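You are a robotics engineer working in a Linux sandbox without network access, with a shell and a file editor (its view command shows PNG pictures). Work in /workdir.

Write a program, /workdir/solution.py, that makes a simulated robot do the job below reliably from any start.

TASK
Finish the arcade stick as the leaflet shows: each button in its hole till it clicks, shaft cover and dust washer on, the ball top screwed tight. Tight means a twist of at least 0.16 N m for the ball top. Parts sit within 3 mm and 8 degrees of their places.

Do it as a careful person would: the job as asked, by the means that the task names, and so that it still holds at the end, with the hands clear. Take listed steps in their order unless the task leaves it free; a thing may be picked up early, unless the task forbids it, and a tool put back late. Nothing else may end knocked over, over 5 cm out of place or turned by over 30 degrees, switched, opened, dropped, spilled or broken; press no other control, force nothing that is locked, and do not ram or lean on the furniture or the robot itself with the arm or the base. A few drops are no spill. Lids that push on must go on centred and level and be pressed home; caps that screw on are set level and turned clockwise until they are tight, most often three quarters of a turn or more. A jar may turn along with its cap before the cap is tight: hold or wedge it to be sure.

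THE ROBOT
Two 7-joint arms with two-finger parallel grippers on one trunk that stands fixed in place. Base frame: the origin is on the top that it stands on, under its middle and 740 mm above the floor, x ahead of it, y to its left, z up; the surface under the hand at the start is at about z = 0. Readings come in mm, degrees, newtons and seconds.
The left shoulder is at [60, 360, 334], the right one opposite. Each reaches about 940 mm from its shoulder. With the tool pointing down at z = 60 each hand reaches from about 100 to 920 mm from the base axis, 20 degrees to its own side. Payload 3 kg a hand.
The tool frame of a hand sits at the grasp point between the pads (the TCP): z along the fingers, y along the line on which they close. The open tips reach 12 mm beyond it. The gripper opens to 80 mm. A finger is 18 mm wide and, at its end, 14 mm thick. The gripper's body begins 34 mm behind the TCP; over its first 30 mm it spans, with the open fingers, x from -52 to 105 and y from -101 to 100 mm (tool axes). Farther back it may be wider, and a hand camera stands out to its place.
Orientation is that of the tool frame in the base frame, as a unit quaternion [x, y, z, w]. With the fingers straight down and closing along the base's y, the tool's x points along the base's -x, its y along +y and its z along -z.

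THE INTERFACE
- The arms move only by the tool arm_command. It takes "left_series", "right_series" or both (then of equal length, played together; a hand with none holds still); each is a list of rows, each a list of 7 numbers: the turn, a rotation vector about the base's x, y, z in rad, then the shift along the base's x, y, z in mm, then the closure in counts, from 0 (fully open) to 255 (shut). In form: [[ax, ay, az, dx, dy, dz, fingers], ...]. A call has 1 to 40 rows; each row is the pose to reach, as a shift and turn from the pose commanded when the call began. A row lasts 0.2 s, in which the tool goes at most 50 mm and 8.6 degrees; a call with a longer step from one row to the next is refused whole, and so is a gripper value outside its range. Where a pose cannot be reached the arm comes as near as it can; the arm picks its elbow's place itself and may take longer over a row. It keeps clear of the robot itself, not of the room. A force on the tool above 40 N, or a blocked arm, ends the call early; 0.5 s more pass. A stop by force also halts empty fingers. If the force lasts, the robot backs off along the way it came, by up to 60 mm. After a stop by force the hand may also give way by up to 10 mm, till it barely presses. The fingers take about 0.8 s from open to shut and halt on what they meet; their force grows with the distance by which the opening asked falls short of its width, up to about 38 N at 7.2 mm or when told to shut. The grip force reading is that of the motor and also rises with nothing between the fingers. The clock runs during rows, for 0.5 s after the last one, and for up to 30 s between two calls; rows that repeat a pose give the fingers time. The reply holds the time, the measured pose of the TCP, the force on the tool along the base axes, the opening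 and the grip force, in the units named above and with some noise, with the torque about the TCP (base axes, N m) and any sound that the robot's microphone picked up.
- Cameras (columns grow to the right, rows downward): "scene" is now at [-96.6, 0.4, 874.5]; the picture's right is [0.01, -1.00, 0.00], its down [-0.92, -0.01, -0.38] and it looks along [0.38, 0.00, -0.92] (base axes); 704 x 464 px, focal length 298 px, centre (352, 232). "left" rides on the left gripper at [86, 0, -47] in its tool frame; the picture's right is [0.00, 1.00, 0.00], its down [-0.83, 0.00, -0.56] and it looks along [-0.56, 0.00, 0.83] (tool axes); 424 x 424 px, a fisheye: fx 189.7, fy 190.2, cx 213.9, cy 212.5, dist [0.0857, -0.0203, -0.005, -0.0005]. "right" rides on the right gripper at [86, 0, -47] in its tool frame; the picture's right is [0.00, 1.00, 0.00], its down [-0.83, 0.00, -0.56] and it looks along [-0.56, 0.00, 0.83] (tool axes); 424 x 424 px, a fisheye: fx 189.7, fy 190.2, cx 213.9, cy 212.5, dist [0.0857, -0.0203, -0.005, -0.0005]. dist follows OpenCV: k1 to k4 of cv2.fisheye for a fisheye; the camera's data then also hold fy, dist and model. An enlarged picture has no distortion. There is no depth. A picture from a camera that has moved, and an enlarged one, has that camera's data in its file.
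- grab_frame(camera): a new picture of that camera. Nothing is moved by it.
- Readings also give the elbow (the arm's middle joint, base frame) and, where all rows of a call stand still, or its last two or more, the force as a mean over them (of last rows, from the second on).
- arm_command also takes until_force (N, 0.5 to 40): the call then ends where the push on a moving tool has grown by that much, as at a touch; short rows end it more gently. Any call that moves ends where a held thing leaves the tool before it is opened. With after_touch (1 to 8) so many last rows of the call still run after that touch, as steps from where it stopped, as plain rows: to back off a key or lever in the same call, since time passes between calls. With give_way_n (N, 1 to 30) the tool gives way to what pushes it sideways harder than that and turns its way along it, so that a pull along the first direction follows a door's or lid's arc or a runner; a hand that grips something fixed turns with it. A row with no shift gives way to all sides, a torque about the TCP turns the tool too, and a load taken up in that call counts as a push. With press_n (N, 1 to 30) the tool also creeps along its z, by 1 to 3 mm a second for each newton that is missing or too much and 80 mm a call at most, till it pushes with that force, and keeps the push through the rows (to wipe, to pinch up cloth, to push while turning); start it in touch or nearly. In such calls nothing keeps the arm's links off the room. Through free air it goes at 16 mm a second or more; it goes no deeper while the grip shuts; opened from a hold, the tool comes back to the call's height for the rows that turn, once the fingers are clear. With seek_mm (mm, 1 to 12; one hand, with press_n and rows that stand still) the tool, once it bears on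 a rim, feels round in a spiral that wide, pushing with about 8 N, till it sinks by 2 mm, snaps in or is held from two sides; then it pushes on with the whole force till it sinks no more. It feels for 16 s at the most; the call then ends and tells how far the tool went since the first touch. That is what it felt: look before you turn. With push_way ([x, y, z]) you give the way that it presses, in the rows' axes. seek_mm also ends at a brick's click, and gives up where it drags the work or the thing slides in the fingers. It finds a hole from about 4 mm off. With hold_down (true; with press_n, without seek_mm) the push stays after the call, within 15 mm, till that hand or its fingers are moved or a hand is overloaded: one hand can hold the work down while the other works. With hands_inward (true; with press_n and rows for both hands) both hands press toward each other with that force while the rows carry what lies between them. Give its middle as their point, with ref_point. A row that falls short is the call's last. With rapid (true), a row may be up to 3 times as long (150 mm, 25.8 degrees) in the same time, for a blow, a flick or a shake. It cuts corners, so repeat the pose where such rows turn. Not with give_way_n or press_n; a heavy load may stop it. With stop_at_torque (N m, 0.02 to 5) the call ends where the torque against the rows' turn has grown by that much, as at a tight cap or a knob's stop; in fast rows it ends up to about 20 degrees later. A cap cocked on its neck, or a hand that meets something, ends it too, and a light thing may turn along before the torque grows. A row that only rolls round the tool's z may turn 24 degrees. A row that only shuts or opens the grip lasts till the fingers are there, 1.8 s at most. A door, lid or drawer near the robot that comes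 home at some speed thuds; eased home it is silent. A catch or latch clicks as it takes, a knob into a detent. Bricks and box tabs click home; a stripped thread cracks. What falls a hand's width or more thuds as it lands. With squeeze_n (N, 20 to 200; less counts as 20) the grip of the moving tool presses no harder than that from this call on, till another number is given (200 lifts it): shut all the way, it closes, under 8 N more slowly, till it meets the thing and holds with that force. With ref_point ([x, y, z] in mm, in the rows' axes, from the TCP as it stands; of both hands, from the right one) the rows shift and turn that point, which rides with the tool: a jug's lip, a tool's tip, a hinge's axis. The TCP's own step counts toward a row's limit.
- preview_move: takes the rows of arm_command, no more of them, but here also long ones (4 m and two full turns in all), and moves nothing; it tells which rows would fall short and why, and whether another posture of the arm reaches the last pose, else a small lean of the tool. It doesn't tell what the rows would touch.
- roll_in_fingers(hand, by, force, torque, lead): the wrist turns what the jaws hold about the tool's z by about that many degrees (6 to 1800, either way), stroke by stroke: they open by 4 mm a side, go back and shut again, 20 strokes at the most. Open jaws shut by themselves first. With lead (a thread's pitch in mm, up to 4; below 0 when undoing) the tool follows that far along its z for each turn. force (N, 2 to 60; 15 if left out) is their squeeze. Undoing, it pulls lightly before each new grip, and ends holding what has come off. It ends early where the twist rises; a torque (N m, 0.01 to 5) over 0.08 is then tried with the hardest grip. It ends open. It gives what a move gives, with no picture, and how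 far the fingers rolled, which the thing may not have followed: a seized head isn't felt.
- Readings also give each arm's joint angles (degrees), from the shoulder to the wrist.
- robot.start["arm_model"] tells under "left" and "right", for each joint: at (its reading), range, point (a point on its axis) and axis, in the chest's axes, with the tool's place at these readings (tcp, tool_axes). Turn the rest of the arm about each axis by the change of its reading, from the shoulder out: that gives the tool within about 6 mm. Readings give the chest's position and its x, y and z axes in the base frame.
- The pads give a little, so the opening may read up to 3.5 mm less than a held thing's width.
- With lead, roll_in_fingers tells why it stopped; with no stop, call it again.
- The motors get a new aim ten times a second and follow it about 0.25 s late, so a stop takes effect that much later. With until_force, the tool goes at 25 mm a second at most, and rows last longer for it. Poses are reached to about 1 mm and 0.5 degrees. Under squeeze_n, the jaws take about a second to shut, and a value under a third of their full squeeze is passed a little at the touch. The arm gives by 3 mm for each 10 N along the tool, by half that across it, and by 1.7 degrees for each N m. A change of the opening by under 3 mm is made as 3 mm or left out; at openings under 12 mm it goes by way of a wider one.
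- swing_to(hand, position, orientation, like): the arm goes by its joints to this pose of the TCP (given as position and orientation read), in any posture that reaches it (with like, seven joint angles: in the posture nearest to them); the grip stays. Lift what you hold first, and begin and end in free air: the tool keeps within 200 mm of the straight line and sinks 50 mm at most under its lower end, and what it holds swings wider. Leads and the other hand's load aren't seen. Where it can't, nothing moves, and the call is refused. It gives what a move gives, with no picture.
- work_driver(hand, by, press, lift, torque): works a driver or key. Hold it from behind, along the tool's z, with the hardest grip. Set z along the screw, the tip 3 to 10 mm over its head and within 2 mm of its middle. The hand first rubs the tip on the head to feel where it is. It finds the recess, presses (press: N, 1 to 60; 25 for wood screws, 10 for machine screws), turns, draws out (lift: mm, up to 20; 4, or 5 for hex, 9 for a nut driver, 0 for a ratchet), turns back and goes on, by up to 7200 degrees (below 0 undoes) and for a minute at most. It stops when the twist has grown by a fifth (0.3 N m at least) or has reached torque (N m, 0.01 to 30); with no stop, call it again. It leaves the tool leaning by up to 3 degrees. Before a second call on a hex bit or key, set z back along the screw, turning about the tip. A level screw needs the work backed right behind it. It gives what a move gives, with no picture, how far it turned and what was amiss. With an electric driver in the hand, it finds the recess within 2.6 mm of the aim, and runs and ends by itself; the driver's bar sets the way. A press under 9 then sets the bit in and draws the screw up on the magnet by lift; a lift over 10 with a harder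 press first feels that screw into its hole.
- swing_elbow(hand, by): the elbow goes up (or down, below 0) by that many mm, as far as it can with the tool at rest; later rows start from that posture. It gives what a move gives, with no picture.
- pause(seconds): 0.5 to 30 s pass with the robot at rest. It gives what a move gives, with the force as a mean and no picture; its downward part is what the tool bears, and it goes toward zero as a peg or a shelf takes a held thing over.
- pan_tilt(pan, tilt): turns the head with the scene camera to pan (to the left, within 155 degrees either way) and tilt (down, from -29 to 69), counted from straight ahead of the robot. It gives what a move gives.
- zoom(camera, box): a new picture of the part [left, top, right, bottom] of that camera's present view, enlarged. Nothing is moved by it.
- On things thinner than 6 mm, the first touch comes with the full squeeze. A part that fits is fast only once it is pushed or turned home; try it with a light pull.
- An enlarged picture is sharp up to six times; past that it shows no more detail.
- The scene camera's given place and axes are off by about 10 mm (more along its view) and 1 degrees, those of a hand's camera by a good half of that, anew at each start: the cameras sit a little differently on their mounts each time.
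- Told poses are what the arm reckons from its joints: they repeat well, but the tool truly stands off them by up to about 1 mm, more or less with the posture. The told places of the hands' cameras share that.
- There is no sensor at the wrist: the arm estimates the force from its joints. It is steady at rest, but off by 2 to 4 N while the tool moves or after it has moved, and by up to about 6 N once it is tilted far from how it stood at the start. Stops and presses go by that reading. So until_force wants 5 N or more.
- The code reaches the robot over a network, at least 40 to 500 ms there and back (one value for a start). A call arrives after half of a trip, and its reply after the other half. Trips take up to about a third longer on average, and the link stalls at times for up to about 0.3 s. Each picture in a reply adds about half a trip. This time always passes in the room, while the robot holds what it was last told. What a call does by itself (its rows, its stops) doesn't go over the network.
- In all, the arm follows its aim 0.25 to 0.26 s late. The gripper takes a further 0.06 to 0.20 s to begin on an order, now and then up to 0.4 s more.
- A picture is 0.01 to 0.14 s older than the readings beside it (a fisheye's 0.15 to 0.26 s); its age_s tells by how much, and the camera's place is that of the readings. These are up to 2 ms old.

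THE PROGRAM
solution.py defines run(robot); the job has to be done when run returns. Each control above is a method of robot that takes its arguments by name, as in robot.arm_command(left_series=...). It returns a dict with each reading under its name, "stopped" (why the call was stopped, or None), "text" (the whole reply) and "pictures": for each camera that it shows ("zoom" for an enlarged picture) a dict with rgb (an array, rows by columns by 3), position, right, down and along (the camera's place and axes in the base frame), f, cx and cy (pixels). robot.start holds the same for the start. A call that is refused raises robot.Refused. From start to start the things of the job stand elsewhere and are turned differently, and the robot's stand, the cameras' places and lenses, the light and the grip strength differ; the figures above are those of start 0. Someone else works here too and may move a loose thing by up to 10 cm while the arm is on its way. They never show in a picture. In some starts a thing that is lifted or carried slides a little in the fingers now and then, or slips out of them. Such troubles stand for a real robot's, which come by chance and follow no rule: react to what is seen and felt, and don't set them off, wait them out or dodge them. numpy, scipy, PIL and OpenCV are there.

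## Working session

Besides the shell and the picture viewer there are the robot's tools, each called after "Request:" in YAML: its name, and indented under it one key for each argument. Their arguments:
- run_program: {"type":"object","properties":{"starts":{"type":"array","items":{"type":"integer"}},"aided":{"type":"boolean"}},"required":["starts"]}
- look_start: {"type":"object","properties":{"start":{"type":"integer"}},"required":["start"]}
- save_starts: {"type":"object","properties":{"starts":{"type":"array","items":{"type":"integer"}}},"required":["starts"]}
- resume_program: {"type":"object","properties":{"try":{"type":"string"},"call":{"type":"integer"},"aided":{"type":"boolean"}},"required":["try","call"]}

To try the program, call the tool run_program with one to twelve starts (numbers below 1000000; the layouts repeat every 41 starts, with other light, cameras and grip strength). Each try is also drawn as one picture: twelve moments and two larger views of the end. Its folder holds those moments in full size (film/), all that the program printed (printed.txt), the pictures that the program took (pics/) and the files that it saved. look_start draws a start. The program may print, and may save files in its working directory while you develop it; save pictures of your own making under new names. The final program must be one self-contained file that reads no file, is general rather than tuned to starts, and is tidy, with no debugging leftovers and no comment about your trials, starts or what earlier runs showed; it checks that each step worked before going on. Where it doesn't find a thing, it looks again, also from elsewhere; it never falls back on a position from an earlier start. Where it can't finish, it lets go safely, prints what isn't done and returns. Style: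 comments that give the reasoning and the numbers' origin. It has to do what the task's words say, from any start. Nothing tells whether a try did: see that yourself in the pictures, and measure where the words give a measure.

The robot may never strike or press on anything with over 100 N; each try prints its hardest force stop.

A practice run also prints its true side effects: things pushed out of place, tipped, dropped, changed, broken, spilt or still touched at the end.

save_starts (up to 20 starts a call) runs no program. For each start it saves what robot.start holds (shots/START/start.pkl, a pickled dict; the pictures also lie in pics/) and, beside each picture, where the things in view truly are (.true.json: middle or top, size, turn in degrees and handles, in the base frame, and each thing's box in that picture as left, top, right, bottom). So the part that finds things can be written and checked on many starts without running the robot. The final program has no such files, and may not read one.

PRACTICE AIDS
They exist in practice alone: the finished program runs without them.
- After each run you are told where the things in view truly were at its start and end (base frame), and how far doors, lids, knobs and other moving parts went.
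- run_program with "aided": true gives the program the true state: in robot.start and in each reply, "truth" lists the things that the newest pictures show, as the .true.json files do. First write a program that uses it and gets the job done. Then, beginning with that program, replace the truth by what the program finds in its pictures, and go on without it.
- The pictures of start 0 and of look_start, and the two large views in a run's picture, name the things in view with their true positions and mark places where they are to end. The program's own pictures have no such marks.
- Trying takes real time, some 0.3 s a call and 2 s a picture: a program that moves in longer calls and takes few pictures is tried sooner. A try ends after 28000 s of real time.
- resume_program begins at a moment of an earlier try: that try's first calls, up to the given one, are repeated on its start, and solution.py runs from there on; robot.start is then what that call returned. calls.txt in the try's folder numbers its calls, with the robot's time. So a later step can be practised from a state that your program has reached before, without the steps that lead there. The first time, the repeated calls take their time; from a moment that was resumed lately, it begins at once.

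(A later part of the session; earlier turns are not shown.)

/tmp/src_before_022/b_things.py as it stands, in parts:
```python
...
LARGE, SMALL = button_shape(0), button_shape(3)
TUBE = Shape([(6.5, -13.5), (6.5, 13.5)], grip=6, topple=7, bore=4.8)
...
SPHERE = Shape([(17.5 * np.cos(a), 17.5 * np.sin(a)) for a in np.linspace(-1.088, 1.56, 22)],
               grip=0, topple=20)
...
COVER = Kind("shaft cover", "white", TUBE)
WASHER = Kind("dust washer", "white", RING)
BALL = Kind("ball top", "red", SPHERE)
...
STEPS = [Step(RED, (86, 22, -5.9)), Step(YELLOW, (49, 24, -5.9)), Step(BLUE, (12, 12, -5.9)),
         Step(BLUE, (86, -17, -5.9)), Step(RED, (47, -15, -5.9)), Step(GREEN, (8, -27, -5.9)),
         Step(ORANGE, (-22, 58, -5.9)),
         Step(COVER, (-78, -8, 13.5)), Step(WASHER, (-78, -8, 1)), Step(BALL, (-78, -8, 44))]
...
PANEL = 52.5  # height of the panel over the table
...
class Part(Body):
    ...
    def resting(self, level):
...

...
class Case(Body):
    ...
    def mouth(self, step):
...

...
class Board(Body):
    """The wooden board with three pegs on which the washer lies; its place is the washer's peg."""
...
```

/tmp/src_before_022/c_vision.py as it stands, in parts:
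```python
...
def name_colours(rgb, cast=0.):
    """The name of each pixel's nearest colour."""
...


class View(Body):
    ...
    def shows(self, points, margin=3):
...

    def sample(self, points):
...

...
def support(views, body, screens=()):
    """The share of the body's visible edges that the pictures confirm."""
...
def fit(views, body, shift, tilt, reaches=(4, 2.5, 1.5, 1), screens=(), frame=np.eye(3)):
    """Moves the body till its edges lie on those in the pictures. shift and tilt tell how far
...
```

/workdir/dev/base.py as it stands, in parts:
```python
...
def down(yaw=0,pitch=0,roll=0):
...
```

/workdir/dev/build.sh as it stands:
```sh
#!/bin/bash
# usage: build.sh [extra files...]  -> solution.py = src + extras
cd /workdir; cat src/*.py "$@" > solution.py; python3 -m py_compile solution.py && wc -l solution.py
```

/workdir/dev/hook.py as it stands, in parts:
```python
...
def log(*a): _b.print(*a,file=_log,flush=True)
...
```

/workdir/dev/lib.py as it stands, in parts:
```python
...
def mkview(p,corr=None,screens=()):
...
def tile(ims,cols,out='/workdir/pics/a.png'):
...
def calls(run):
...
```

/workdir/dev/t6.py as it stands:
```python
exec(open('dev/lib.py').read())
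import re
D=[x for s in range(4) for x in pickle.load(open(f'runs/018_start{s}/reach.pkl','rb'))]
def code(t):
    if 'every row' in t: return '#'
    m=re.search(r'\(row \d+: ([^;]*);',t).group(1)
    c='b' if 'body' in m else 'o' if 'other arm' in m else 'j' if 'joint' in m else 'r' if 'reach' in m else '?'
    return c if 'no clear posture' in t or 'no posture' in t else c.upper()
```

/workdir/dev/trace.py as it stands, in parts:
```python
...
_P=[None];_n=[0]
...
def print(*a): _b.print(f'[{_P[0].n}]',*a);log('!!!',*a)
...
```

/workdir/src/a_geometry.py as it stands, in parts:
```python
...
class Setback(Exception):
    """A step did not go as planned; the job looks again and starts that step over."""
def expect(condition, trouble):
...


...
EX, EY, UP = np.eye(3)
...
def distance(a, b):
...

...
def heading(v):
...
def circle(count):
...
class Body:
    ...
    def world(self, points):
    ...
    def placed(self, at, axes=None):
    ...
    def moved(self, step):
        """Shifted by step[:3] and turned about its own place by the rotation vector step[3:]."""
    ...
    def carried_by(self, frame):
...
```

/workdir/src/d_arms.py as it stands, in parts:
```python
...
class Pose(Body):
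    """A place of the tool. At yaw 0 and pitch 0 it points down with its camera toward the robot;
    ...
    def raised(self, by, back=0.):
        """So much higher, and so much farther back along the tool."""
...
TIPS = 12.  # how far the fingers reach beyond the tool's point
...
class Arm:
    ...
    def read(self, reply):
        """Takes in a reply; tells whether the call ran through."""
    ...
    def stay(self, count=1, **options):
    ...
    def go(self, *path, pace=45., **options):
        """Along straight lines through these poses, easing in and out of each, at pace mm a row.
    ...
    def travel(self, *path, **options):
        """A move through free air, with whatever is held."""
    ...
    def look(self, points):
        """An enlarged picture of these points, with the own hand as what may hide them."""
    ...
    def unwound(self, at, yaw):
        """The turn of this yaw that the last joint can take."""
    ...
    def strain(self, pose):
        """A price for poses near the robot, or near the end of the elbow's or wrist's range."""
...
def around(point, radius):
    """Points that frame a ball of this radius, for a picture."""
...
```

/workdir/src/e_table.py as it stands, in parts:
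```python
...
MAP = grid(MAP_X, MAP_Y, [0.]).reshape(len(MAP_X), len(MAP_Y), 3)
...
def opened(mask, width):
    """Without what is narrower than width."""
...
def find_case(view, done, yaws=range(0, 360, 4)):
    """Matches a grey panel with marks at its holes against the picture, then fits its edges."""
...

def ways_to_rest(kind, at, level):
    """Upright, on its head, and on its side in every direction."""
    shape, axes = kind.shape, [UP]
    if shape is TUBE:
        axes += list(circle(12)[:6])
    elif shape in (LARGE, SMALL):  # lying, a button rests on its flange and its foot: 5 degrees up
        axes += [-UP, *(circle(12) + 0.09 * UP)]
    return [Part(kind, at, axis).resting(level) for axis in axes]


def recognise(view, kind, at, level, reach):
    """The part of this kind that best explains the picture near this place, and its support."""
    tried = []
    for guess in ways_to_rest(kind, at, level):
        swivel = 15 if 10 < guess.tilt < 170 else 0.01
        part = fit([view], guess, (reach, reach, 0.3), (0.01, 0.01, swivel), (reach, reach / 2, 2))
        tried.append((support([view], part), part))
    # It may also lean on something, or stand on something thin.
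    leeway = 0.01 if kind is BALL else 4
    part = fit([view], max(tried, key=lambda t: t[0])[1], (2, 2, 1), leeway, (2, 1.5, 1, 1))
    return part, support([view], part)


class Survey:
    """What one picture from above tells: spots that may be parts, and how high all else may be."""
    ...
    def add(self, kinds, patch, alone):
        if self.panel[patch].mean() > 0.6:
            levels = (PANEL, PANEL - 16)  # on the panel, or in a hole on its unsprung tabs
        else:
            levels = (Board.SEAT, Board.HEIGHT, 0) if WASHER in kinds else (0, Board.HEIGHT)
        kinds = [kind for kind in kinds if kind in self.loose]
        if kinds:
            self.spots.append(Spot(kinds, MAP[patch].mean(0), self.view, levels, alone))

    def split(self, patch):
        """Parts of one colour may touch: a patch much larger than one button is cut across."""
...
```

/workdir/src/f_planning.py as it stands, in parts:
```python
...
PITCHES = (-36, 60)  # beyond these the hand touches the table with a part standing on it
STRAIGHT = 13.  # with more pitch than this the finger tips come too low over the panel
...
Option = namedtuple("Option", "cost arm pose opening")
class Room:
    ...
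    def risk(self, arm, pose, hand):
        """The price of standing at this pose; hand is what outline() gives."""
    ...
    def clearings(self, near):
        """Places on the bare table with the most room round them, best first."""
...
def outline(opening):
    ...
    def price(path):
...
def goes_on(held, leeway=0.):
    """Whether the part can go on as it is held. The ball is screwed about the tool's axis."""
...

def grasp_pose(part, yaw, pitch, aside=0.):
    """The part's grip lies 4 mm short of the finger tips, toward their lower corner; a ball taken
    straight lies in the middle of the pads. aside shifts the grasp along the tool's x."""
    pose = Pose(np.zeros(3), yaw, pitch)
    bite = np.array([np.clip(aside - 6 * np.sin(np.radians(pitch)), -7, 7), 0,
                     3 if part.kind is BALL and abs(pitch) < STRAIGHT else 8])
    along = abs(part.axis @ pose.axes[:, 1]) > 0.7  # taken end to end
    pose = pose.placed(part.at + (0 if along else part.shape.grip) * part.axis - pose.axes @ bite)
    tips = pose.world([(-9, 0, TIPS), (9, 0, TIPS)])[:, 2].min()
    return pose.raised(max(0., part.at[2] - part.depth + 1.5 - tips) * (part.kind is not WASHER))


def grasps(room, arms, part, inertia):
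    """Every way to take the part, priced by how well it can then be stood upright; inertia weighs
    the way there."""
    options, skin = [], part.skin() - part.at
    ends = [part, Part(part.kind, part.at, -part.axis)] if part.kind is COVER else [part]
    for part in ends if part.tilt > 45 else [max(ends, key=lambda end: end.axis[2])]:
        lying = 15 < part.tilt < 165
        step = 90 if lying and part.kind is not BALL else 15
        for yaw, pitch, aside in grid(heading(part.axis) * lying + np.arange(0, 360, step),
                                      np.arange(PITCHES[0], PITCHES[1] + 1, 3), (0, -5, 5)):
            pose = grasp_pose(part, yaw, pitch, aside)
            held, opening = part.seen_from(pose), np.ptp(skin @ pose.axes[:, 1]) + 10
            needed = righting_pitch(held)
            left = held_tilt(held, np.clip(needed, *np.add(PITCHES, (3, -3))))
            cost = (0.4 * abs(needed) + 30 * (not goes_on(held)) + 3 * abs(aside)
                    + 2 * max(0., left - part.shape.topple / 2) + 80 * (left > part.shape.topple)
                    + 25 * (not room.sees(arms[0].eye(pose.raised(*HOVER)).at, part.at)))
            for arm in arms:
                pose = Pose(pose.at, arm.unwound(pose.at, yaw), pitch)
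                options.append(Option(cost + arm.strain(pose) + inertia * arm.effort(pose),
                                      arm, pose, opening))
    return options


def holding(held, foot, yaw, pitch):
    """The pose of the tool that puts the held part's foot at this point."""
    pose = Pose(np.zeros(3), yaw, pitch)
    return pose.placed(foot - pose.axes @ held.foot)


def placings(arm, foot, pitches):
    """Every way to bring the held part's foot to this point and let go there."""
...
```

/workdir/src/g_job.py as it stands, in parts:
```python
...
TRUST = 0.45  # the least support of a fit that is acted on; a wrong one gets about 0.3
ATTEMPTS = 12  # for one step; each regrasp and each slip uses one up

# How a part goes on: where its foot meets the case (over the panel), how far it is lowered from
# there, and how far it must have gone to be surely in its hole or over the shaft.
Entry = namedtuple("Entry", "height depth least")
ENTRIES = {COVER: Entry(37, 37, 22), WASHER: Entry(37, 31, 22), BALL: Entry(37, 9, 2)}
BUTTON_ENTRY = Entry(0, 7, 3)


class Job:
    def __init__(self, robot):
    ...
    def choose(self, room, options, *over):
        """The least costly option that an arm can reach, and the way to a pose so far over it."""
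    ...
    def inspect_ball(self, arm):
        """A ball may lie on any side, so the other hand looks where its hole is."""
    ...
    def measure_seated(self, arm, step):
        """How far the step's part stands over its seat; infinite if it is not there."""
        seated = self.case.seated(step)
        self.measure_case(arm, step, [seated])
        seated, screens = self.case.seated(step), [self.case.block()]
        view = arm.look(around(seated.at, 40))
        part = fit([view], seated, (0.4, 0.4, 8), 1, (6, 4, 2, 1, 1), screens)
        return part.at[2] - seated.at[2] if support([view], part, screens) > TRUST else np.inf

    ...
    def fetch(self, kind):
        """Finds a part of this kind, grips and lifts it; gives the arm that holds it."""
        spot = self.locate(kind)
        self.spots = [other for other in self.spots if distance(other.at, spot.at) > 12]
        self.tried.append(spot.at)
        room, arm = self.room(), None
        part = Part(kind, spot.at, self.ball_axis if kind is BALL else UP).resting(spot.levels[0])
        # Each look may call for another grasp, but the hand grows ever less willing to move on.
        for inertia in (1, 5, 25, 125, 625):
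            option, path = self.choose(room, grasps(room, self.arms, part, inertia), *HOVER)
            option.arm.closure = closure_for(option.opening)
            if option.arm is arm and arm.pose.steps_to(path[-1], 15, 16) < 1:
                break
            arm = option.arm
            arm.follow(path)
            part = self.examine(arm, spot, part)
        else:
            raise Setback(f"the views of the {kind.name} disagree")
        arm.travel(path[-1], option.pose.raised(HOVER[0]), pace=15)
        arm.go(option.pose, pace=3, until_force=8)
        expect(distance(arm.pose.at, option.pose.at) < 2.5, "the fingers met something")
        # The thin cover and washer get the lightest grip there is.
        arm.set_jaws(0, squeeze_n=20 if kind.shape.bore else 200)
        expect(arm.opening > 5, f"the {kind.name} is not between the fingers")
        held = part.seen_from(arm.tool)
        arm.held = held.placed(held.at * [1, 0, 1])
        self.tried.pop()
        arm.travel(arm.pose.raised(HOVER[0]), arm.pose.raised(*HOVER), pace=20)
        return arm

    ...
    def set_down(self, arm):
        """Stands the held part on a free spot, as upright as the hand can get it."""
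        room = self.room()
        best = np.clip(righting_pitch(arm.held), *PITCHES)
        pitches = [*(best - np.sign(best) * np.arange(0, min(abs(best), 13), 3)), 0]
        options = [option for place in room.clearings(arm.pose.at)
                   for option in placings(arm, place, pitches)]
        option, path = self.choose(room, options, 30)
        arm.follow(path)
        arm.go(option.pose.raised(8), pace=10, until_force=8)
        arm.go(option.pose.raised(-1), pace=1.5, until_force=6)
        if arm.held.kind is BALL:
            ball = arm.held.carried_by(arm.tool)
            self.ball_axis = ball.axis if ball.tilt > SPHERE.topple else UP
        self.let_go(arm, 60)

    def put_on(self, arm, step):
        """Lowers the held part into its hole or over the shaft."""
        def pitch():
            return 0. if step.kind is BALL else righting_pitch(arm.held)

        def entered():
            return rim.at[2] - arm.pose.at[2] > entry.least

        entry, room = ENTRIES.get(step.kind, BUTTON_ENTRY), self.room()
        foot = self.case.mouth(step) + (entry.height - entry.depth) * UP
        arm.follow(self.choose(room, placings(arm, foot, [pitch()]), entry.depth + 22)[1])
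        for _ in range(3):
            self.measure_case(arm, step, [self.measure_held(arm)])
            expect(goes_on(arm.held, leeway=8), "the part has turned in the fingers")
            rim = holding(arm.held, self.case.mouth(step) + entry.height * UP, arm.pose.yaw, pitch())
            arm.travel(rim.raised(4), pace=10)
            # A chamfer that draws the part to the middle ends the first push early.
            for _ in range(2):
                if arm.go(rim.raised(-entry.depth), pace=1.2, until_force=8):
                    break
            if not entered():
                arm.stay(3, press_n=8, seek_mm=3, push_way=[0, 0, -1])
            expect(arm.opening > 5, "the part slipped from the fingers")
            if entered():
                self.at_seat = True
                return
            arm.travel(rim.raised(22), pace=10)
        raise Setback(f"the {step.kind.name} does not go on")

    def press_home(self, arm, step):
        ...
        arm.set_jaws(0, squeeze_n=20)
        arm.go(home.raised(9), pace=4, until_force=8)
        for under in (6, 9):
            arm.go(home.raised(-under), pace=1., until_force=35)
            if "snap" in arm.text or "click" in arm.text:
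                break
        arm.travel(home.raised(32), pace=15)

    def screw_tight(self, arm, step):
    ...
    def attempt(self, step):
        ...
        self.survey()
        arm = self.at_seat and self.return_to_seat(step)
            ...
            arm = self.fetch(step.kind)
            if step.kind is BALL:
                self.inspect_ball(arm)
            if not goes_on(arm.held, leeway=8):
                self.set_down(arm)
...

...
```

```bash
cd /workdir; cat dev/t7.py | head -30; cat > dev/t12.py <<'E'
import sys;sys.path.insert(0,'dev')
from lib import *
ims=[]
for run in sys.argv[1:]:
    C=calls(run);z=[r['pictures']['zoom'] for n,k,r in C if n=='zoom' and k['camera']=='scene']
    v=mkview(z[3]);case=find_case(v,[]);S=Survey(v,case)
    rgb=v.sample(MAP);seen=v.shows(MAP);grey=rgb.mean(-1);wood=seen&(name_colours(rgb)=='table');light=np.median(grey[wood])
    mat=opened(seen&(grey<0.5*light),100)
    im=np.clip(rgb*seen[...,None],0,255).astype(np.uint8)
    e=cv2.Canny(mat.astype(np.uint8)*255,50,100)>0;im[e]=(255,0,255)
    e=cv2.Canny((S.guess>20).astype(np.uint8)*255,50,100)>0;im[e]=(0,255,255)
    ims.append(np.ascontiguousarray(im[::-1,::-1][:,40:-40]))
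    m=opened(seen&(grey<0.7*light)&~wood,100)
    print(run,light,np.percentile(grey[m]/light,[5,50,95]) if m.any() else None)
tile(ims,2)
E
python3 dev/t12.py 022_start0 022_start6 022_start14 022_start17 021_start9 020_start18
```

```text
exec(open('/workdir/dev/t6.py').read())
from scipy.optimize import differential_evolution
P=[];Y=[];M=[]
for side,xy,at,yaw,pitch,n,t in D:
    c=code(t)
    if c in 'j?r' : continue
    (P if abs(xy[1])>150 else M).append((Pose(at,yaw,pitch),np.sign(xy[1]),c not in 'bo'))
for side,xy,at,d,pitch,n,t in pickle.load(open('runs/019_start0/reach.pkl','rb')):
    c=code(t)
    if c in 'j?r': continue
    P.append((Pose(at,heading(np.array([*xy,0])-SHOULDER)+d+(180 if pitch<0 else 0),pitch),1,c not in 'bo'))
for name,S in(('column',P),('mast',M)):
    A=np.array([p.at for p,s,y in S]);R=np.array([p.axes for p,s,y in S]);sg=np.array([s for p,s,y in S]);Y=np.array([y for p,s,y in S])
    def margin(x):
        cx,b,L,T1,T2,T3,T4,camx,b2=x
        pts=np.array([(0,-L,-b),(0,0,-b),(0,L,-b),(0,-L/2,-b),(0,L/2,-b),(0,0,-b2),(0,0,-207),(camx,0,-65),(0,0,0)]);T=np.array([T1]*5+[T2,T2,T3,T4])
        w=A[:,None]+np.einsum('nij,kj->nki',R,pts)
        d=np.hypot(w[...,0]-cx,w[...,1]-(360*sg[:,None] if name=='column' else 0))
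        return (d-T).min(1)
    r=differential_evolution(lambda x:np.logaddexp(0,-margin(x)*(2*Y-1)/4).sum(),[(-40,100),(30,110),(0,110),(60,220),(60,260),(40,200),(30,150),(60,110),(90,200)],seed=1,maxiter=150,tol=1e-4)
    m=margin(r.x);print(name,len(Y),Y.sum(),r.x,'wrong',((m>0)&~Y).sum(),((m<0)&Y).sum(),'ok margins',np.sort(m[Y])[:5],'bad',np.sort(m[~Y])[-8:])
022_start0 110.773384 [0.14 0.62 0.67]
022_start6 84.80692 None
022_start14 100.676285 [0.02 0.31 0.42]
022_start17 105.133484 [0.15 0.63 0.68]
021_start9 102.50687 [0.31 0.39 0.45]
020_start18 94.38903 None
```

View /workdir/pics/a.png

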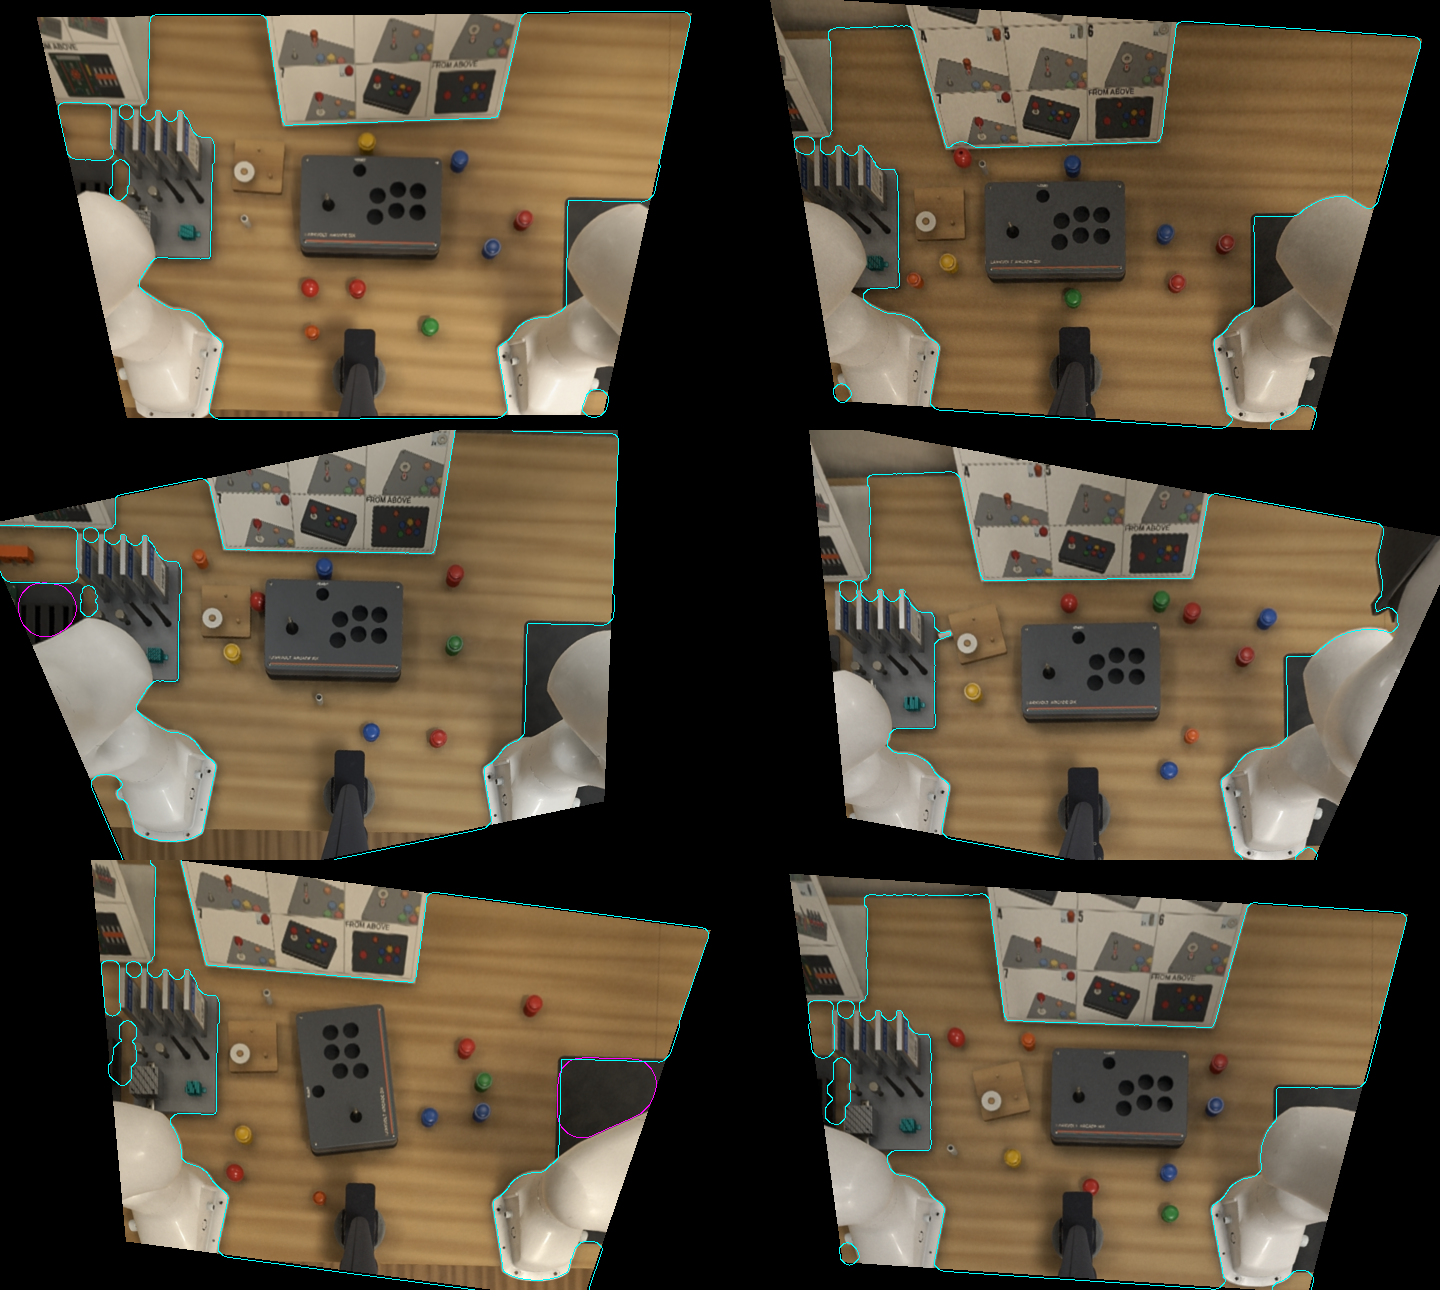

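```bash
cd /workdir; cat > tools/ed.py <<'E'
def sub(f,a,b):
    s=open(f).read();assert s.count(a)==1,(f,a,s.count(a));open(f,'w').write(s.replace(a,b))
def meth(f,name,new):
    s=open(f).read();assert s.count(f"    def {name}(")==1;a=s.index(f"    def {name}(");b=a
    while True:
        b=s.index("\n\n",b+1)
        if s[b+2:b+10] in ("    def ","    # Ha","    # Lo","    # Mo","    @pro","    @sta") or s[b+2]=="\n": break
    open(f,'w').write(s[:a]+new.strip('\n')+s[b:])
def func(f,name,new):
    s=open(f).read();a=s.index(f"\ndef {name}(")+1;b=s.find("\n\n\n",a)
    open(f,'w').write(s[:a]+new.strip('\n')+(s[b:] if b>0 else "\n"))
A,B,C,D,E,F,G=[f'/workdir/src/{n}.py' for n in 'a_geometry b_things c_vision d_arms e_table f_planning g_job'.split()]
E
python3 - <<'E'
exec(open('/workdir/tools/ed.py').read())
sub(E,'''            levels = (PANEL, PANEL - 16)  # on the panel, or in a hole on its unsprung tabs
''','''            # On the panel; a button may also be cocked in a hole, or down in it on its tabs.
            levels = (PANEL,) if kinds[0].shape.bore else (PANEL, PANEL - 7, PANEL - 19.5)
''')
func(E,'ways_to_rest','''
def ways_to_rest(kind, at, level):
    """Upright, on its head, and on its side in every direction; on the case also leaning."""
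    shape, axes = kind.shape, [UP]
    if shape is TUBE:
        axes += list(circle(12)[:6])
    elif shape in (LARGE, SMALL):  # lying, a button rests on its flange and its foot: 5 degrees up
        axes += [-UP, *(circle(12) + 0.09 * UP)]
    if level > Board.SEAT and shape is not SPHERE:
        axes += list(0.4 * circle(8) + UP)
    return [Part(kind, at, axis).resting(level) for axis in axes]
''')
sub(E,'''    # It may also lean on something, or stand on something thin.
    leeway = 0.01 if kind is BALL else 4
    part = fit([view], max(tried, key=lambda t: t[0])[1], (2, 2, 1), leeway, (2, 1.5, 1, 1))
''','''    # It may also lean on something or stand on something thin, most of all on the case.
    leeway = 3 if level > Board.SEAT else 1
    part = fit([view], max(tried, key=lambda t: t[0])[1], (2, 2, leeway),
               0.01 if kind is BALL else 4 * leeway, (1 + leeway, 2, 1.5, 1, 1))
''')
func(F,'grasp_pose','''
def grasp_pose(part, yaw, pitch, aside=0.):
    """The part's grip lies 4 mm short of the finger tips, toward their lower corner; a ball taken
    straight lies in the middle of the pads. aside shifts the grasp along the tool's x.
    Also tells by how much the floor keeps the tips from getting that far down."""
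    pose = Pose(np.zeros(3), yaw, pitch)
    bite = np.array([np.clip(aside - 6 * np.sin(np.radians(pitch)), -7, 7), 0,
                     3 if part.kind is BALL and abs(pitch) < STRAIGHT else 8])
    along = abs(part.axis @ pose.axes[:, 1]) > 0.7  # taken end to end
    pose = pose.placed(part.at + (0 if along else part.shape.grip) * part.axis - pose.axes @ bite)
    bottom = part.at[2] - part.depth
    floor = PANEL if bottom > Board.PEG_HEIGHT else min(bottom, Board.HEIGHT)
    short = max(0., floor + 1.5 - pose.world([(-9, 0, TIPS), (9, 0, TIPS)])[:, 2].min())
    return pose.raised(short), short
''')
sub(F,'''            pose = grasp_pose(part, yaw, pitch, aside)
''','''            pose, short = grasp_pose(part, yaw, pitch, aside)
''')
sub(F,'''            cost = (0.4 * abs(needed) + 30 * (not goes_on(held)) + 3 * abs(aside)
''','''            cost = (0.4 * abs(needed) + 30 * (not goes_on(held)) + 3 * abs(aside) + 10 * short
''')
sub(F,'''def holding(held''','''def next_grasp(room, arms, part):
    """A part set down still leaning is next taken at a steep pitch; this is that grasp's price."""
    if part.tilt < part.shape.topple:
        return 0.
    poses = [(arm, grasp_pose(part, arm.unwound(part.at, heading(part.axis) + side), pitch)[0])
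             for arm in arms for side, pitch in ((0, PITCHES[1] - 3), (180, PITCHES[0] + 6))]
    return min(100., *(arm.strain(pose) + room.risk(arm, pose, outline(46)) for arm, pose in poses))


def holding(held''')
sub(G,'''        options = [option for place in room.clearings(arm.pose.at)
                   for option in placings(arm, place, pitches)]
''','''        options = [Option(cost + next_grasp(room, self.arms, arm.held.carried_by(pose)), arm, pose,
                          opening) for place in room.clearings(arm.pose.at)
                   for cost, _, pose, opening in placings(arm, place, pitches)]
''')
sub(G,'''        part = fit([view], seated, (0.4, 0.4, 8), 1, (6, 4, 2, 1, 1), screens)
''','''        part = max((fit([view], seated, (0.4, 0.4, 8), 1, reaches, screens)
                    for reaches in ((2, 1, 1), (6, 4, 2, 1, 1))),
                   key=lambda part: support([view], part, screens))
''')
sub(G,'''        expect(distance(arm.pose.at, option.pose.at) < 2.5, "the fingers met something")
''','''        expect(distance(arm.pose.at, option.pose.at) < 2.5, "the fingers met something")
        if grasp_pose(part, option.pose.yaw, option.pose.pitch)[1] > 2:
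            arm.go(option.pose.raised(-4.5), pace=0.5, until_force=5)  # the tips feel for the floor
''')
sub(G,'''# How a part goes on: where its foot meets the case (over the panel), how far it is lowered from
# there, and how far it must have gone to be surely in its hole or over the shaft.
Entry = namedtuple("Entry", "height depth least")
ENTRIES = {COVER: Entry(37, 37, 22), WASHER: Entry(37, 31, 22), BALL: Entry(37, 9, 2)}
BUTTON_ENTRY = Entry(0, 7, 3)
''','''# How a part goes on: where its foot meets the case (over the panel), how far it is lowered from
# there, how far it must have gone to be surely in its hole or over the shaft, and the hardest push
# for that. A button's chamfers alone let it sink by 3.5 mm, and past 8 mm the fingers would meet
# its neighbours.
Entry = namedtuple("Entry", "height depth least push")
ENTRIES = {COVER: Entry(37, 37, 22, 12), WASHER: Entry(37, 31, 22, 8), BALL: Entry(37, 9, 2, 8)}
BUTTON_ENTRY = Entry(0, 8, 6, 18)
''')
sub(G,'''            # A chamfer that draws the part to the middle ends the first push early.
            for _ in range(2):
                if arm.go(rim.raised(-entry.depth), pace=1.2, until_force=8):
                    break
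            if not entered():
                arm.stay(3, press_n=8, seek_mm=3, push_way=[0, 0, -1])
''','''            # It takes the harder push for a chamfer to draw part and hand to the middle.
            for force in (8, entry.push):
                if not entered():
                    arm.go(rim.raised(-entry.depth), pace=1.2, until_force=force)
            if not entered():
                arm.stay(3, press_n=8, seek_mm=3, push_way=[0, 0, -1])
                arm.go(arm.pose.raised(max(0., rim.at[2] - entry.depth - arm.pose.at[2])), pace=4)
''')
sub(G,'''        arm.go(home.raised(9), pace=4, until_force=8)
        for under in (6, 9):
            arm.go(home.raised(-under), pace=1., until_force=35)
            if "snap" in arm.text or "click" in arm.text:
                break
        arm.travel(home.raised(32), pace=15)
''','''        arm.go(home.raised(4), pace=3, until_force=8)
        straight = arm.pose.at[2] < home.at[2] + 7  # a cocked button is not to be forced
        for under in (6, 9) if straight else ():
            arm.go(home.raised(-under), pace=1., until_force=35)
            if "snap" in arm.text or "click" in arm.text:
                break
        arm.travel(home.raised(32), pace=15)
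        expect(straight, f"the {step.kind.name} is cocked in its hole")
''')
sub(G,'''            if step.kind is BALL:
                self.inspect_ball(arm)
''','''            if step.kind is BALL and goes_on(arm.held, leeway=8):
                self.inspect_ball(arm)
''')
sub(G,"ATTEMPTS = 12 ","ATTEMPTS = 16 ")
E
cat > dev/x4.py <<'E'
# deliberate drops: each step's first carry(ies) end with the part let fall somewhere
import random as _rnd
_drops={}
_po=Job.put_on
def _tstate(kind): return [(o['centre'],o['tilt']) for o in _P[0].truth if kind.name in o['name']]
def _put_on(s,arm,step):
    k=STEPS.index(step);n=_drops[k]=_drops.get(k,0)+1
    R=_rnd.Random(int(s.case.at[0]/7)*131+int(s.case.at[1]/7)*17+k*5+n+int(_P[0].start['left_position'][0]))
    if n>(2 if step.kind in(WASHER,COVER) else 1): return _po(s,arm,step)
    mode=R.choice(['panel','panel','hole','tip','table']) if k<6 else R.choice(['tip','table']) if k in(6,9) else ['table','panel'][n-1]
    room=s.room()
    if mode in('panel','hole'):
        if mode=='panel': at=s.case.world([R.uniform(-110,110),R.uniform(-65,65),0]);h=R.uniform(25,55)
        else: at=s.case.mouth(R.choice(STEPS[k:6]))+[R.uniform(-4,4),R.uniform(-4,4),0];h=14
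        opts=placings(arm,at+h*UP,[R.uniform(-10,10)])
    else:
        at=next(room.clearings(np.array([R.uniform(200,450),R.uniform(-300,100),0])));h=R.uniform(60,105)
        opts=placings(arm,at+h*UP,[R.uniform(35,58) if mode=='tip' else R.uniform(-10,10)])
    o,path=s.choose(room,opts,5);arm.travel(*path,o.pose)
    arm.held=None;arm.closure=0;arm.go(o.pose.moved(np.array([R.uniform(-12,12),R.uniform(-12,12),10,0,0,0])*(mode!='hole')),pace=10);arm.go(arm.pose.raised(30))
    arm.look(around(at,90));log('DROPPED',mode,at,round(h),_tstate(step.kind))
    raise Setback('dev drop')
Job.put_on=_put_on
E
dev/build.sh dev/hook.py dev/trace.py dev/x4.py
```

```text
1732 solution.py
```

Request:
run_program:
  starts: [41,42,58,52]
  aided: true

```text
start 41: the program ran to its end; ended at 2168 s after 898 calls; force stops 4, the hardest at 40 N; side effects: none; picture: runs/023_start41/film.png
truly, at the start (base frame, mm): arcade stick case middle [320.0, -15.0, 45.0], turned -90.0 degrees; shaft cover middle [296.0, 224.0, 14.0], turned -127.0 degrees; dust washer middle [387.0, 227.0, 23.0], turned -93.0 degrees; large blue button middle [421.0, -183.0, 14.0], turned 77.0 degrees; large yellow button middle [450.0, -5.0, 14.0], turned -53.0 degrees; large red button middle [310.0, -309.0, 14.0], turned 80.0 degrees; large green button middle [100.0, -134.0, 14.0], turned -18.0 degrees; large red button middle [170.0, 7.0, 14.0], turned 39.0 degrees; large blue button middle [254.0, -249.0, 14.0], turned 54.0 degrees; small orange button middle [84.0, 91.0, 14.0], turned 175.0 degrees; ball top middle [170.0, 98.0, 16.0], turned 23.0 degrees; arcade stick leaflet middle [597.0, -45.0, 133.0], turned -87.0 degrees; hard drive middle [408.0, 317.0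, 54.0], turned -90.0 degrees; hard drive middle [408.0, 355.0, 54.0], turned -90.0 degrees; peg board middle [408.0, 204.0, 13.0], turned -93.0 degrees; hard drive middle [408.0, 393.0, 54.0], turned -90.0 degrees
truly, at the end (base frame, mm): arcade stick case middle [320.0, -15.0, 45.0], turned -90.0 degrees; shaft cover middle [296.0, 224.0, 14.0], turned -127.0 degrees; dust washer middle [387.0, 227.0, 23.0], turned -93.0 degrees; large blue button middle [332.0, -27.0, 47.0], turned 90.0 degrees; large yellow button middle [344.0, -63.0, 47.0], turned -88.0 degrees; large red button middle [342.0, -100.0, 47.0], turned 80.0 degrees; large green button middle [100.0, -134.0, 14.0], turned -18.0 degrees; large red button middle [345.0, -660.0, 18.0], turned -83.0 degrees; large blue button middle [303.0, -101.0, 47.0], turned 46.0 degrees; small orange button middle [84.0, 91.0, 14.0], turned 175.0 degrees; ball top middle [170.0, 98.0, 16.0], turned 23.0 degrees; server frame middle [320.0, 635.0, 25.0], turned -90.0 degrees; drive spacer middle [465.0, 635.0, 10.0], turned -90.0 degrees; hard drive middle [408.0, 431.0, 54.0], turned -90.0 degrees; game server leaflet middle [619.0, 635.0, 133.0], turned -90.0 degrees; thumb nut middle [334.0, 431.0, 26.0], turned -90.0 degrees
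[52] Setback: dev drop
[61] Setback: no red button is at [ 341. -102.]
[69] Setback: a move was stopped
[78] Setback: no red button is at [171.  97.]
[103] Setback: the views of the red button disagree
[112] Setback: no red button is at [171.  97.]
[120] Setback: a move was stopped
[133] Setback: no red button is at [357. -99.]
[145] Setback: no free way is in reach
[169] Setback: the red button is not between the fingers
[241] Setback: dev drop
[287] Setback: dev drop
[342] Setback: dev drop
[408] Setback: no red button is at [171.  97.]
[417] Setback: no red button is at [171.  97.]
[454] Setback: no red button is at [171.  97.]
[467] Setback: no red button is at [ 351. -649.]
[505] Setback: no red button is at [84. 91.]
[545] Setback: no red button is at [177. 105.]
[558] Setback: no red button is at [ 349. -649.]
[595] Setback: no red button is at [166.  99.]
[632] Setback: no red button is at [178. 105.]
[670] Setback: no red button is at [84. 91.]
[710] Setback: no red button is at [82. 91.]
[749] Setback: no red button is at [167.  99.]
[786] Setback: no red button is at [178. 105.]
[824] Setback: no red button is at [84. 91.]
[863] Setback: no red button is at [167.  99.]
[894] Setback: no red button is to be seen
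[898] Not done: red button, green button, orange button, shaft cover, dust washer, ball top

start 42: the program ran to its end; ended at 2724 s after 1159 calls; force stops 9, the hardest at 40 N; side effects: none; picture: runs/023_start42/film.png
truly, at the start (base frame, mm): arcade stick case middle [204.0, -72.0, 45.0], turned 106.0 degrees; shaft cover middle [364.0, 55.0, 14.0], turned -48.0 degrees; dust washer middle [310.0, 182.0, 23.0], turned -88.0 degrees; large blue button middle [218.0, -312.0, 14.0], turned -44.0 degrees; large yellow button middle [89.0, 135.0, 14.0], turned 17.0 degrees; large red button middle [361.0, -377.0, 14.0], turned -109.0 degrees; large green button middle [406.0, -170.0, 14.0], turned -33.0 degrees; large red button middle [327.0, -288.0, 14.0], turned -27.0 degrees; large blue button middle [434.0, -259.0, 14.0], turned 112.0 degrees; small orange button middle [514.0, 213.0, 14.0], turned -36.0 degrees; ball top middle [193.0, 122.0, 16.0], turned 42.0 degrees; hard drive middle [408.0, 267.0, 54.0], turned -90.0 degrees; hard drive middle [408.0, 305.0, 54.0], turned -90.0 degrees; hard drive middle [408.0, 343.0, 54.0], turned -90.0 degrees; antenna middle [334.0, 261.0, 47.0], turned -90.0 degrees; hard drive middle [408.0, 381.0, 54.0], turned -90.0 degrees
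truly, at the end (base frame, mm): arcade stick case middle [204.0, -72.0, 45.0], turned 107.0 degrees; shaft cover middle [364.0, 55.0, 14.0], turned -48.0 degrees; dust washer middle [310.0, 182.0, 23.0], turned -88.0 degrees; large blue button middle [196.0, 15.0, 47.0], turned -96.0 degrees; large yellow button middle [167.0, -32.0, 47.0], turned 154.0 degrees; large red button middle [158.0, 4.0, 47.0], turned -142.0 degrees; large green button middle [227.0, -57.0, 47.0], turned -59.0 degrees; large red button middle [205.0, -23.0, 47.0], turned 90.0 degrees; large blue button middle [189.0, -64.0, 47.0], turned -107.0 degrees; small orange button middle [639.0, -363.0, 13.0], turned 24.0 degrees; ball top middle [193.0, 122.0, 16.0], turned 42.0 degrees; server frame middle [320.0, 585.0, 25.0], turned -90.0 degrees; drive spacer middle [465.0, 585.0, 10.0], turned -90.0 degrees; game server leaflet middle [619.0, 585.0, 133.0], turned -90.0 degrees; card holder middle [340.0, 847.0, 11.0], turned -90.0 degrees
[51] Setback: dev drop
[95] Setback: the part slipped from the fingers
[143] Setback: dev drop
[242] Setback: dev drop
[272] Setback: a move was stopped
[306] Setback: dev drop
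[363] Setback: no red button is at [194. 121.]
[411] Setback: dev drop
[438] Setback: the views of the green button disagree
[464] Setback: the views of the green button disagree
[485] Setback: the green button is not between the fingers
[502] Setback: no free way is in reach
[547] Setback: the part slipped from the fingers
[587] Setback: no free way is in reach
[627] Setback: no free way is in reach
[730] Setback: dev drop
[746] Setback: the part slipped from the fingers
[755] Setback: no orange button is at [464. 532.]
[764] Setback: no orange button is at [465. 533.]
[773] Setback: no orange button is at [194. 121.]
[808] Setback: no orange button is at [465. 533.]
[845] Setback: no orange button is at [192. 120.]
[882] Setback: no orange button is at [192. 119.]
[917] Setback: no orange button is at [464. 533.]
[954] Setback: no orange button is at [189. 122.]
[989] Setback: no orange button is at [465. 533.]
[1027] Setback: no orange button is at [189. 122.]
[1062] Setback: no orange button is at [465. 533.]
[1093] Setback: no orange button is to be seen
[1124] Setback: no orange button is to be seen
[1155] Setback: no orange button is to be seen
[1159] Not done: orange button, shaft cover, dust washer, ball top

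start 58: the program ran to its end; ended at 1571 s after 706 calls; force stops 0; side effects: none; picture: runs/023_start58/film.png
truly, at the start (base frame, mm): arcade stick case middle [270.0, -15.0, 45.0], turned -90.0 degrees; shaft cover middle [361.0, 271.0, 6.0], turned 19.0 degrees; dust washer middle [335.0, 224.0, 23.0], turned -77.0 degrees; large blue button middle [83.0, -165.0, 14.0], turned -116.0 degrees; large yellow button middle [242.0, 215.0, 14.0], turned -164.0 degrees; large red button middle [304.0, -315.0, 14.0], turned -24.0 degrees; large green button middle [414.0, -153.0, 14.0], turned 92.0 degrees; large red button middle [391.0, -213.0, 14.0], turned -100.0 degrees; large blue button middle [376.0, -358.0, 14.0], turned 57.0 degrees; small orange button middle [150.0, -209.0, 14.0], turned 161.0 degrees; ball top middle [414.0, 26.0, 16.0], turned -50.0 degrees; arcade stick leaflet middle [562.0, -10.0, 133.0], turned -90.0 degrees; hard drive middle [358.0, 317.0, 54.0], turned -90.0 degrees; peg board middle [361.0, 208.0, 13.0], turned -77.0 degrees; hard drive middle [358.0, 355.0, 54.0], turned -90.0 degrees; hard drive middle [358.0, 393.0, 54.0], turned -90.0 degrees
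truly, at the end (base frame, mm): arcade stick case middle [270.0, -15.0, 45.0], turned -90.0 degrees; shaft cover middle [361.0, 271.0, 6.0], turned 19.0 degrees; dust washer middle [335.0, 224.0, 23.0], turned -77.0 degrees; large blue button middle [83.0, -165.0, 14.0], turned -116.0 degrees; large yellow button middle [358.0, -252.0, 14.0], turned 75.0 degrees; large red button middle [292.0, -101.0, 47.0], turned -23.0 degrees; large green button middle [414.0, -153.0, 14.0], turned 92.0 degrees; large red button middle [295.0, -61.0, 60.0], turned 42.0 degrees; large blue button middle [376.0, -358.0, 14.0], turned 57.0 degrees; small orange button middle [150.0, -209.0, 14.0], turned 161.0 degrees; ball top middle [414.0, 26.0, 16.0], turned -50.0 degrees; server frame middle [270.0, 635.0, 25.0], turned -90.0 degrees; game server leaflet middle [569.0, 635.0, 133.0], turned -90.0 degrees; drive spacer middle [415.0, 635.0, 10.0], turned -90.0 degrees; hard drive middle [358.0, 431.0, 54.0], turned -90.0 degrees; thumb nut middle [284.0, 431.0, 26.0], turned -90.0 degrees
[51] Setback: dev drop
[78] Setback: the views of the red button disagree
[87] Setback: a move was stopped
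[97] Setback: no red button is at [414.  26.]
[122] Setback: the views of the red button disagree
[131] Setback: a move was stopped
[141] Setback: no red button is at [413.  26.]
[153] Setback: no free way is in reach
[165] Setback: no free way is in reach
[201] Setback: the views of the red button disagree
[229] Setback: no red button is at [305. -75.]
[254] Setback: no red button is at [413.  26.]
[298] Setback: no red button is at [292. -61.]
[371] Setback: dev drop
[394] Setback: no free way is in reach
[415] Setback: no free way is in reach
[437] Setback: no free way is in reach
[458] Setback: no free way is in reach
[480] Setback: no free way is in reach
[501] Setback: no free way is in reach
[523] Setback: no free way is in reach
[544] Setback: no free way is in reach
[566] Setback: no free way is in reach
[587] Setback: no free way is in reach
[609] Setback: no free way is in reach
[630] Setback: no free way is in reach
[652] Setback: no free way is in reach
[673] Setback: no free way is in reach
[695] Setback: no free way is in reach
[706] Not done: yellow button, blue button, blue button, red button, green button, orange button, shaft cover, dust washer, ball top

start 52: the program ran to its end; ended at 2876 s after 1554 calls; force stops 4, the hardest at 40 N; side effects: none; picture: runs/023_start52/film.png
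truly, at the start (base frame, mm): arcade stick case middle [312.0, 42.0, 45.0], turned -89.0 degrees; shaft cover middle [105.0, 239.0, 14.0], turned 171.0 degrees; dust washer middle [319.0, 290.0, 23.0], turned -94.0 degrees; large blue button middle [155.0, -21.0, 14.0], turned -171.0 degrees; large yellow button middle [166.0, 197.0, 14.0], turned 122.0 degrees; large red button middle [444.0, -293.0, 14.0], turned -83.0 degrees; large green button middle [400.0, -207.0, 14.0], turned -131.0 degrees; large red button middle [231.0, -192.0, 14.0], turned -178.0 degrees; large blue button middle [167.0, -156.0, 14.0], turned -104.0 degrees; small orange button middle [463.0, -70.0, 14.0], turned 118.0 degrees; ball top middle [444.0, 105.0, 16.0], turned -143.0 degrees; arcade stick leaflet middle [604.0, -12.0, 133.0], turned -89.0 degrees; hard drive middle [408.0, 367.0, 54.0], turned -90.0 degrees; hard drive middle [408.0, 405.0, 54.0], turned -90.0 degrees; antenna middle [334.0, 361.0, 47.0], turned -90.0 degrees; peg board middle [339.0, 267.0, 13.0], turned -94.0 degrees
truly, at the end (base frame, mm): arcade stick case middle [312.0, 42.0, 45.0], turned -89.0 degrees; shaft cover middle [105.0, 239.0, 14.0], turned 171.0 degrees; dust washer middle [319.0, 290.0, 23.0], turned -94.0 degrees; large blue button middle [296.0, -44.0, 47.0], turned 167.0 degrees; large yellow button middle [337.0, -7.0, 47.0], turned -75.0 degrees; large red button middle [335.0, -44.0, 47.0], turned -80.0 degrees; large green button middle [285.0, 34.0, 47.0], turned 47.0 degrees; large red button middle [298.0, -5.0, 47.0], turned 110.0 degrees; large blue button middle [324.0, 30.0, 47.0], turned -105.0 degrees; small orange button middle [141.0, -302.0, 13.0], turned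 136.0 degrees; ball top middle [444.0, 105.0, 16.0], turned -143.0 degrees; server frame middle [320.0, 685.0, 25.0], turned -90.0 degrees; hard drive middle [408.0, 481.0, 54.0], turned -90.0 degrees; thumb nut middle [334.0, 481.0, 26.0], turned -90.0 degrees; drive spacer middle [465.0, 685.0, 10.0], turned -90.0 degrees; hard drive middle [408.0, 443.0, 54.0], turned -90.0 degrees
[51] Setback: dev drop
[97] Setback: dev drop
[142] Setback: the part slipped from the fingers
[208] Setback: dev drop
[249] Setback: no free way is in reach
[274] Setback: the views of the blue button disagree
[299] Setback: no free way is in reach
[325] Setback: no free way is in reach
[377] Setback: the views of the blue button disagree
[413] Setback: no free way is in reach
[451] Setback: no free way is in reach
[510] Setback: the views of the blue button disagree
[554] Setback: no free way is in reach
[607] Setback: no free way is in reach
[651] Setback: no red button is at [444. 107.]
[670] Setback: dev drop
[760] Setback: dev drop
[803] Setback: a move was stopped
[859] Setback: dev drop
[869] Setback: no orange button is at [459. 637.]
[922] Setback: no free way is in reach
[973] Setback: no free way is in reach
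[980] Setback: no orange button is at [459. 637.]
[989] Setback: no orange button is at [444. 107.]
[1025] Setback: no orange button is at [459. 637.]
[1106] Setback: no free way is in reach
[1139] Setback: no orange button is at [443. 104.]
[1230] Setback: no free way is in reach
[1263] Setback: no orange button is at [443. 106.]
[1298] Setback: no orange button is at [460. 637.]
[1391] Setback: no free way is in reach
[1424] Setback: no orange button is at [459. 637.]
[1459] Setback: no orange button is at [443. 106.]
[1552] Setback: no free way is in reach
[1554] Not done: orange button, shaft cover, dust washer, ball top
```

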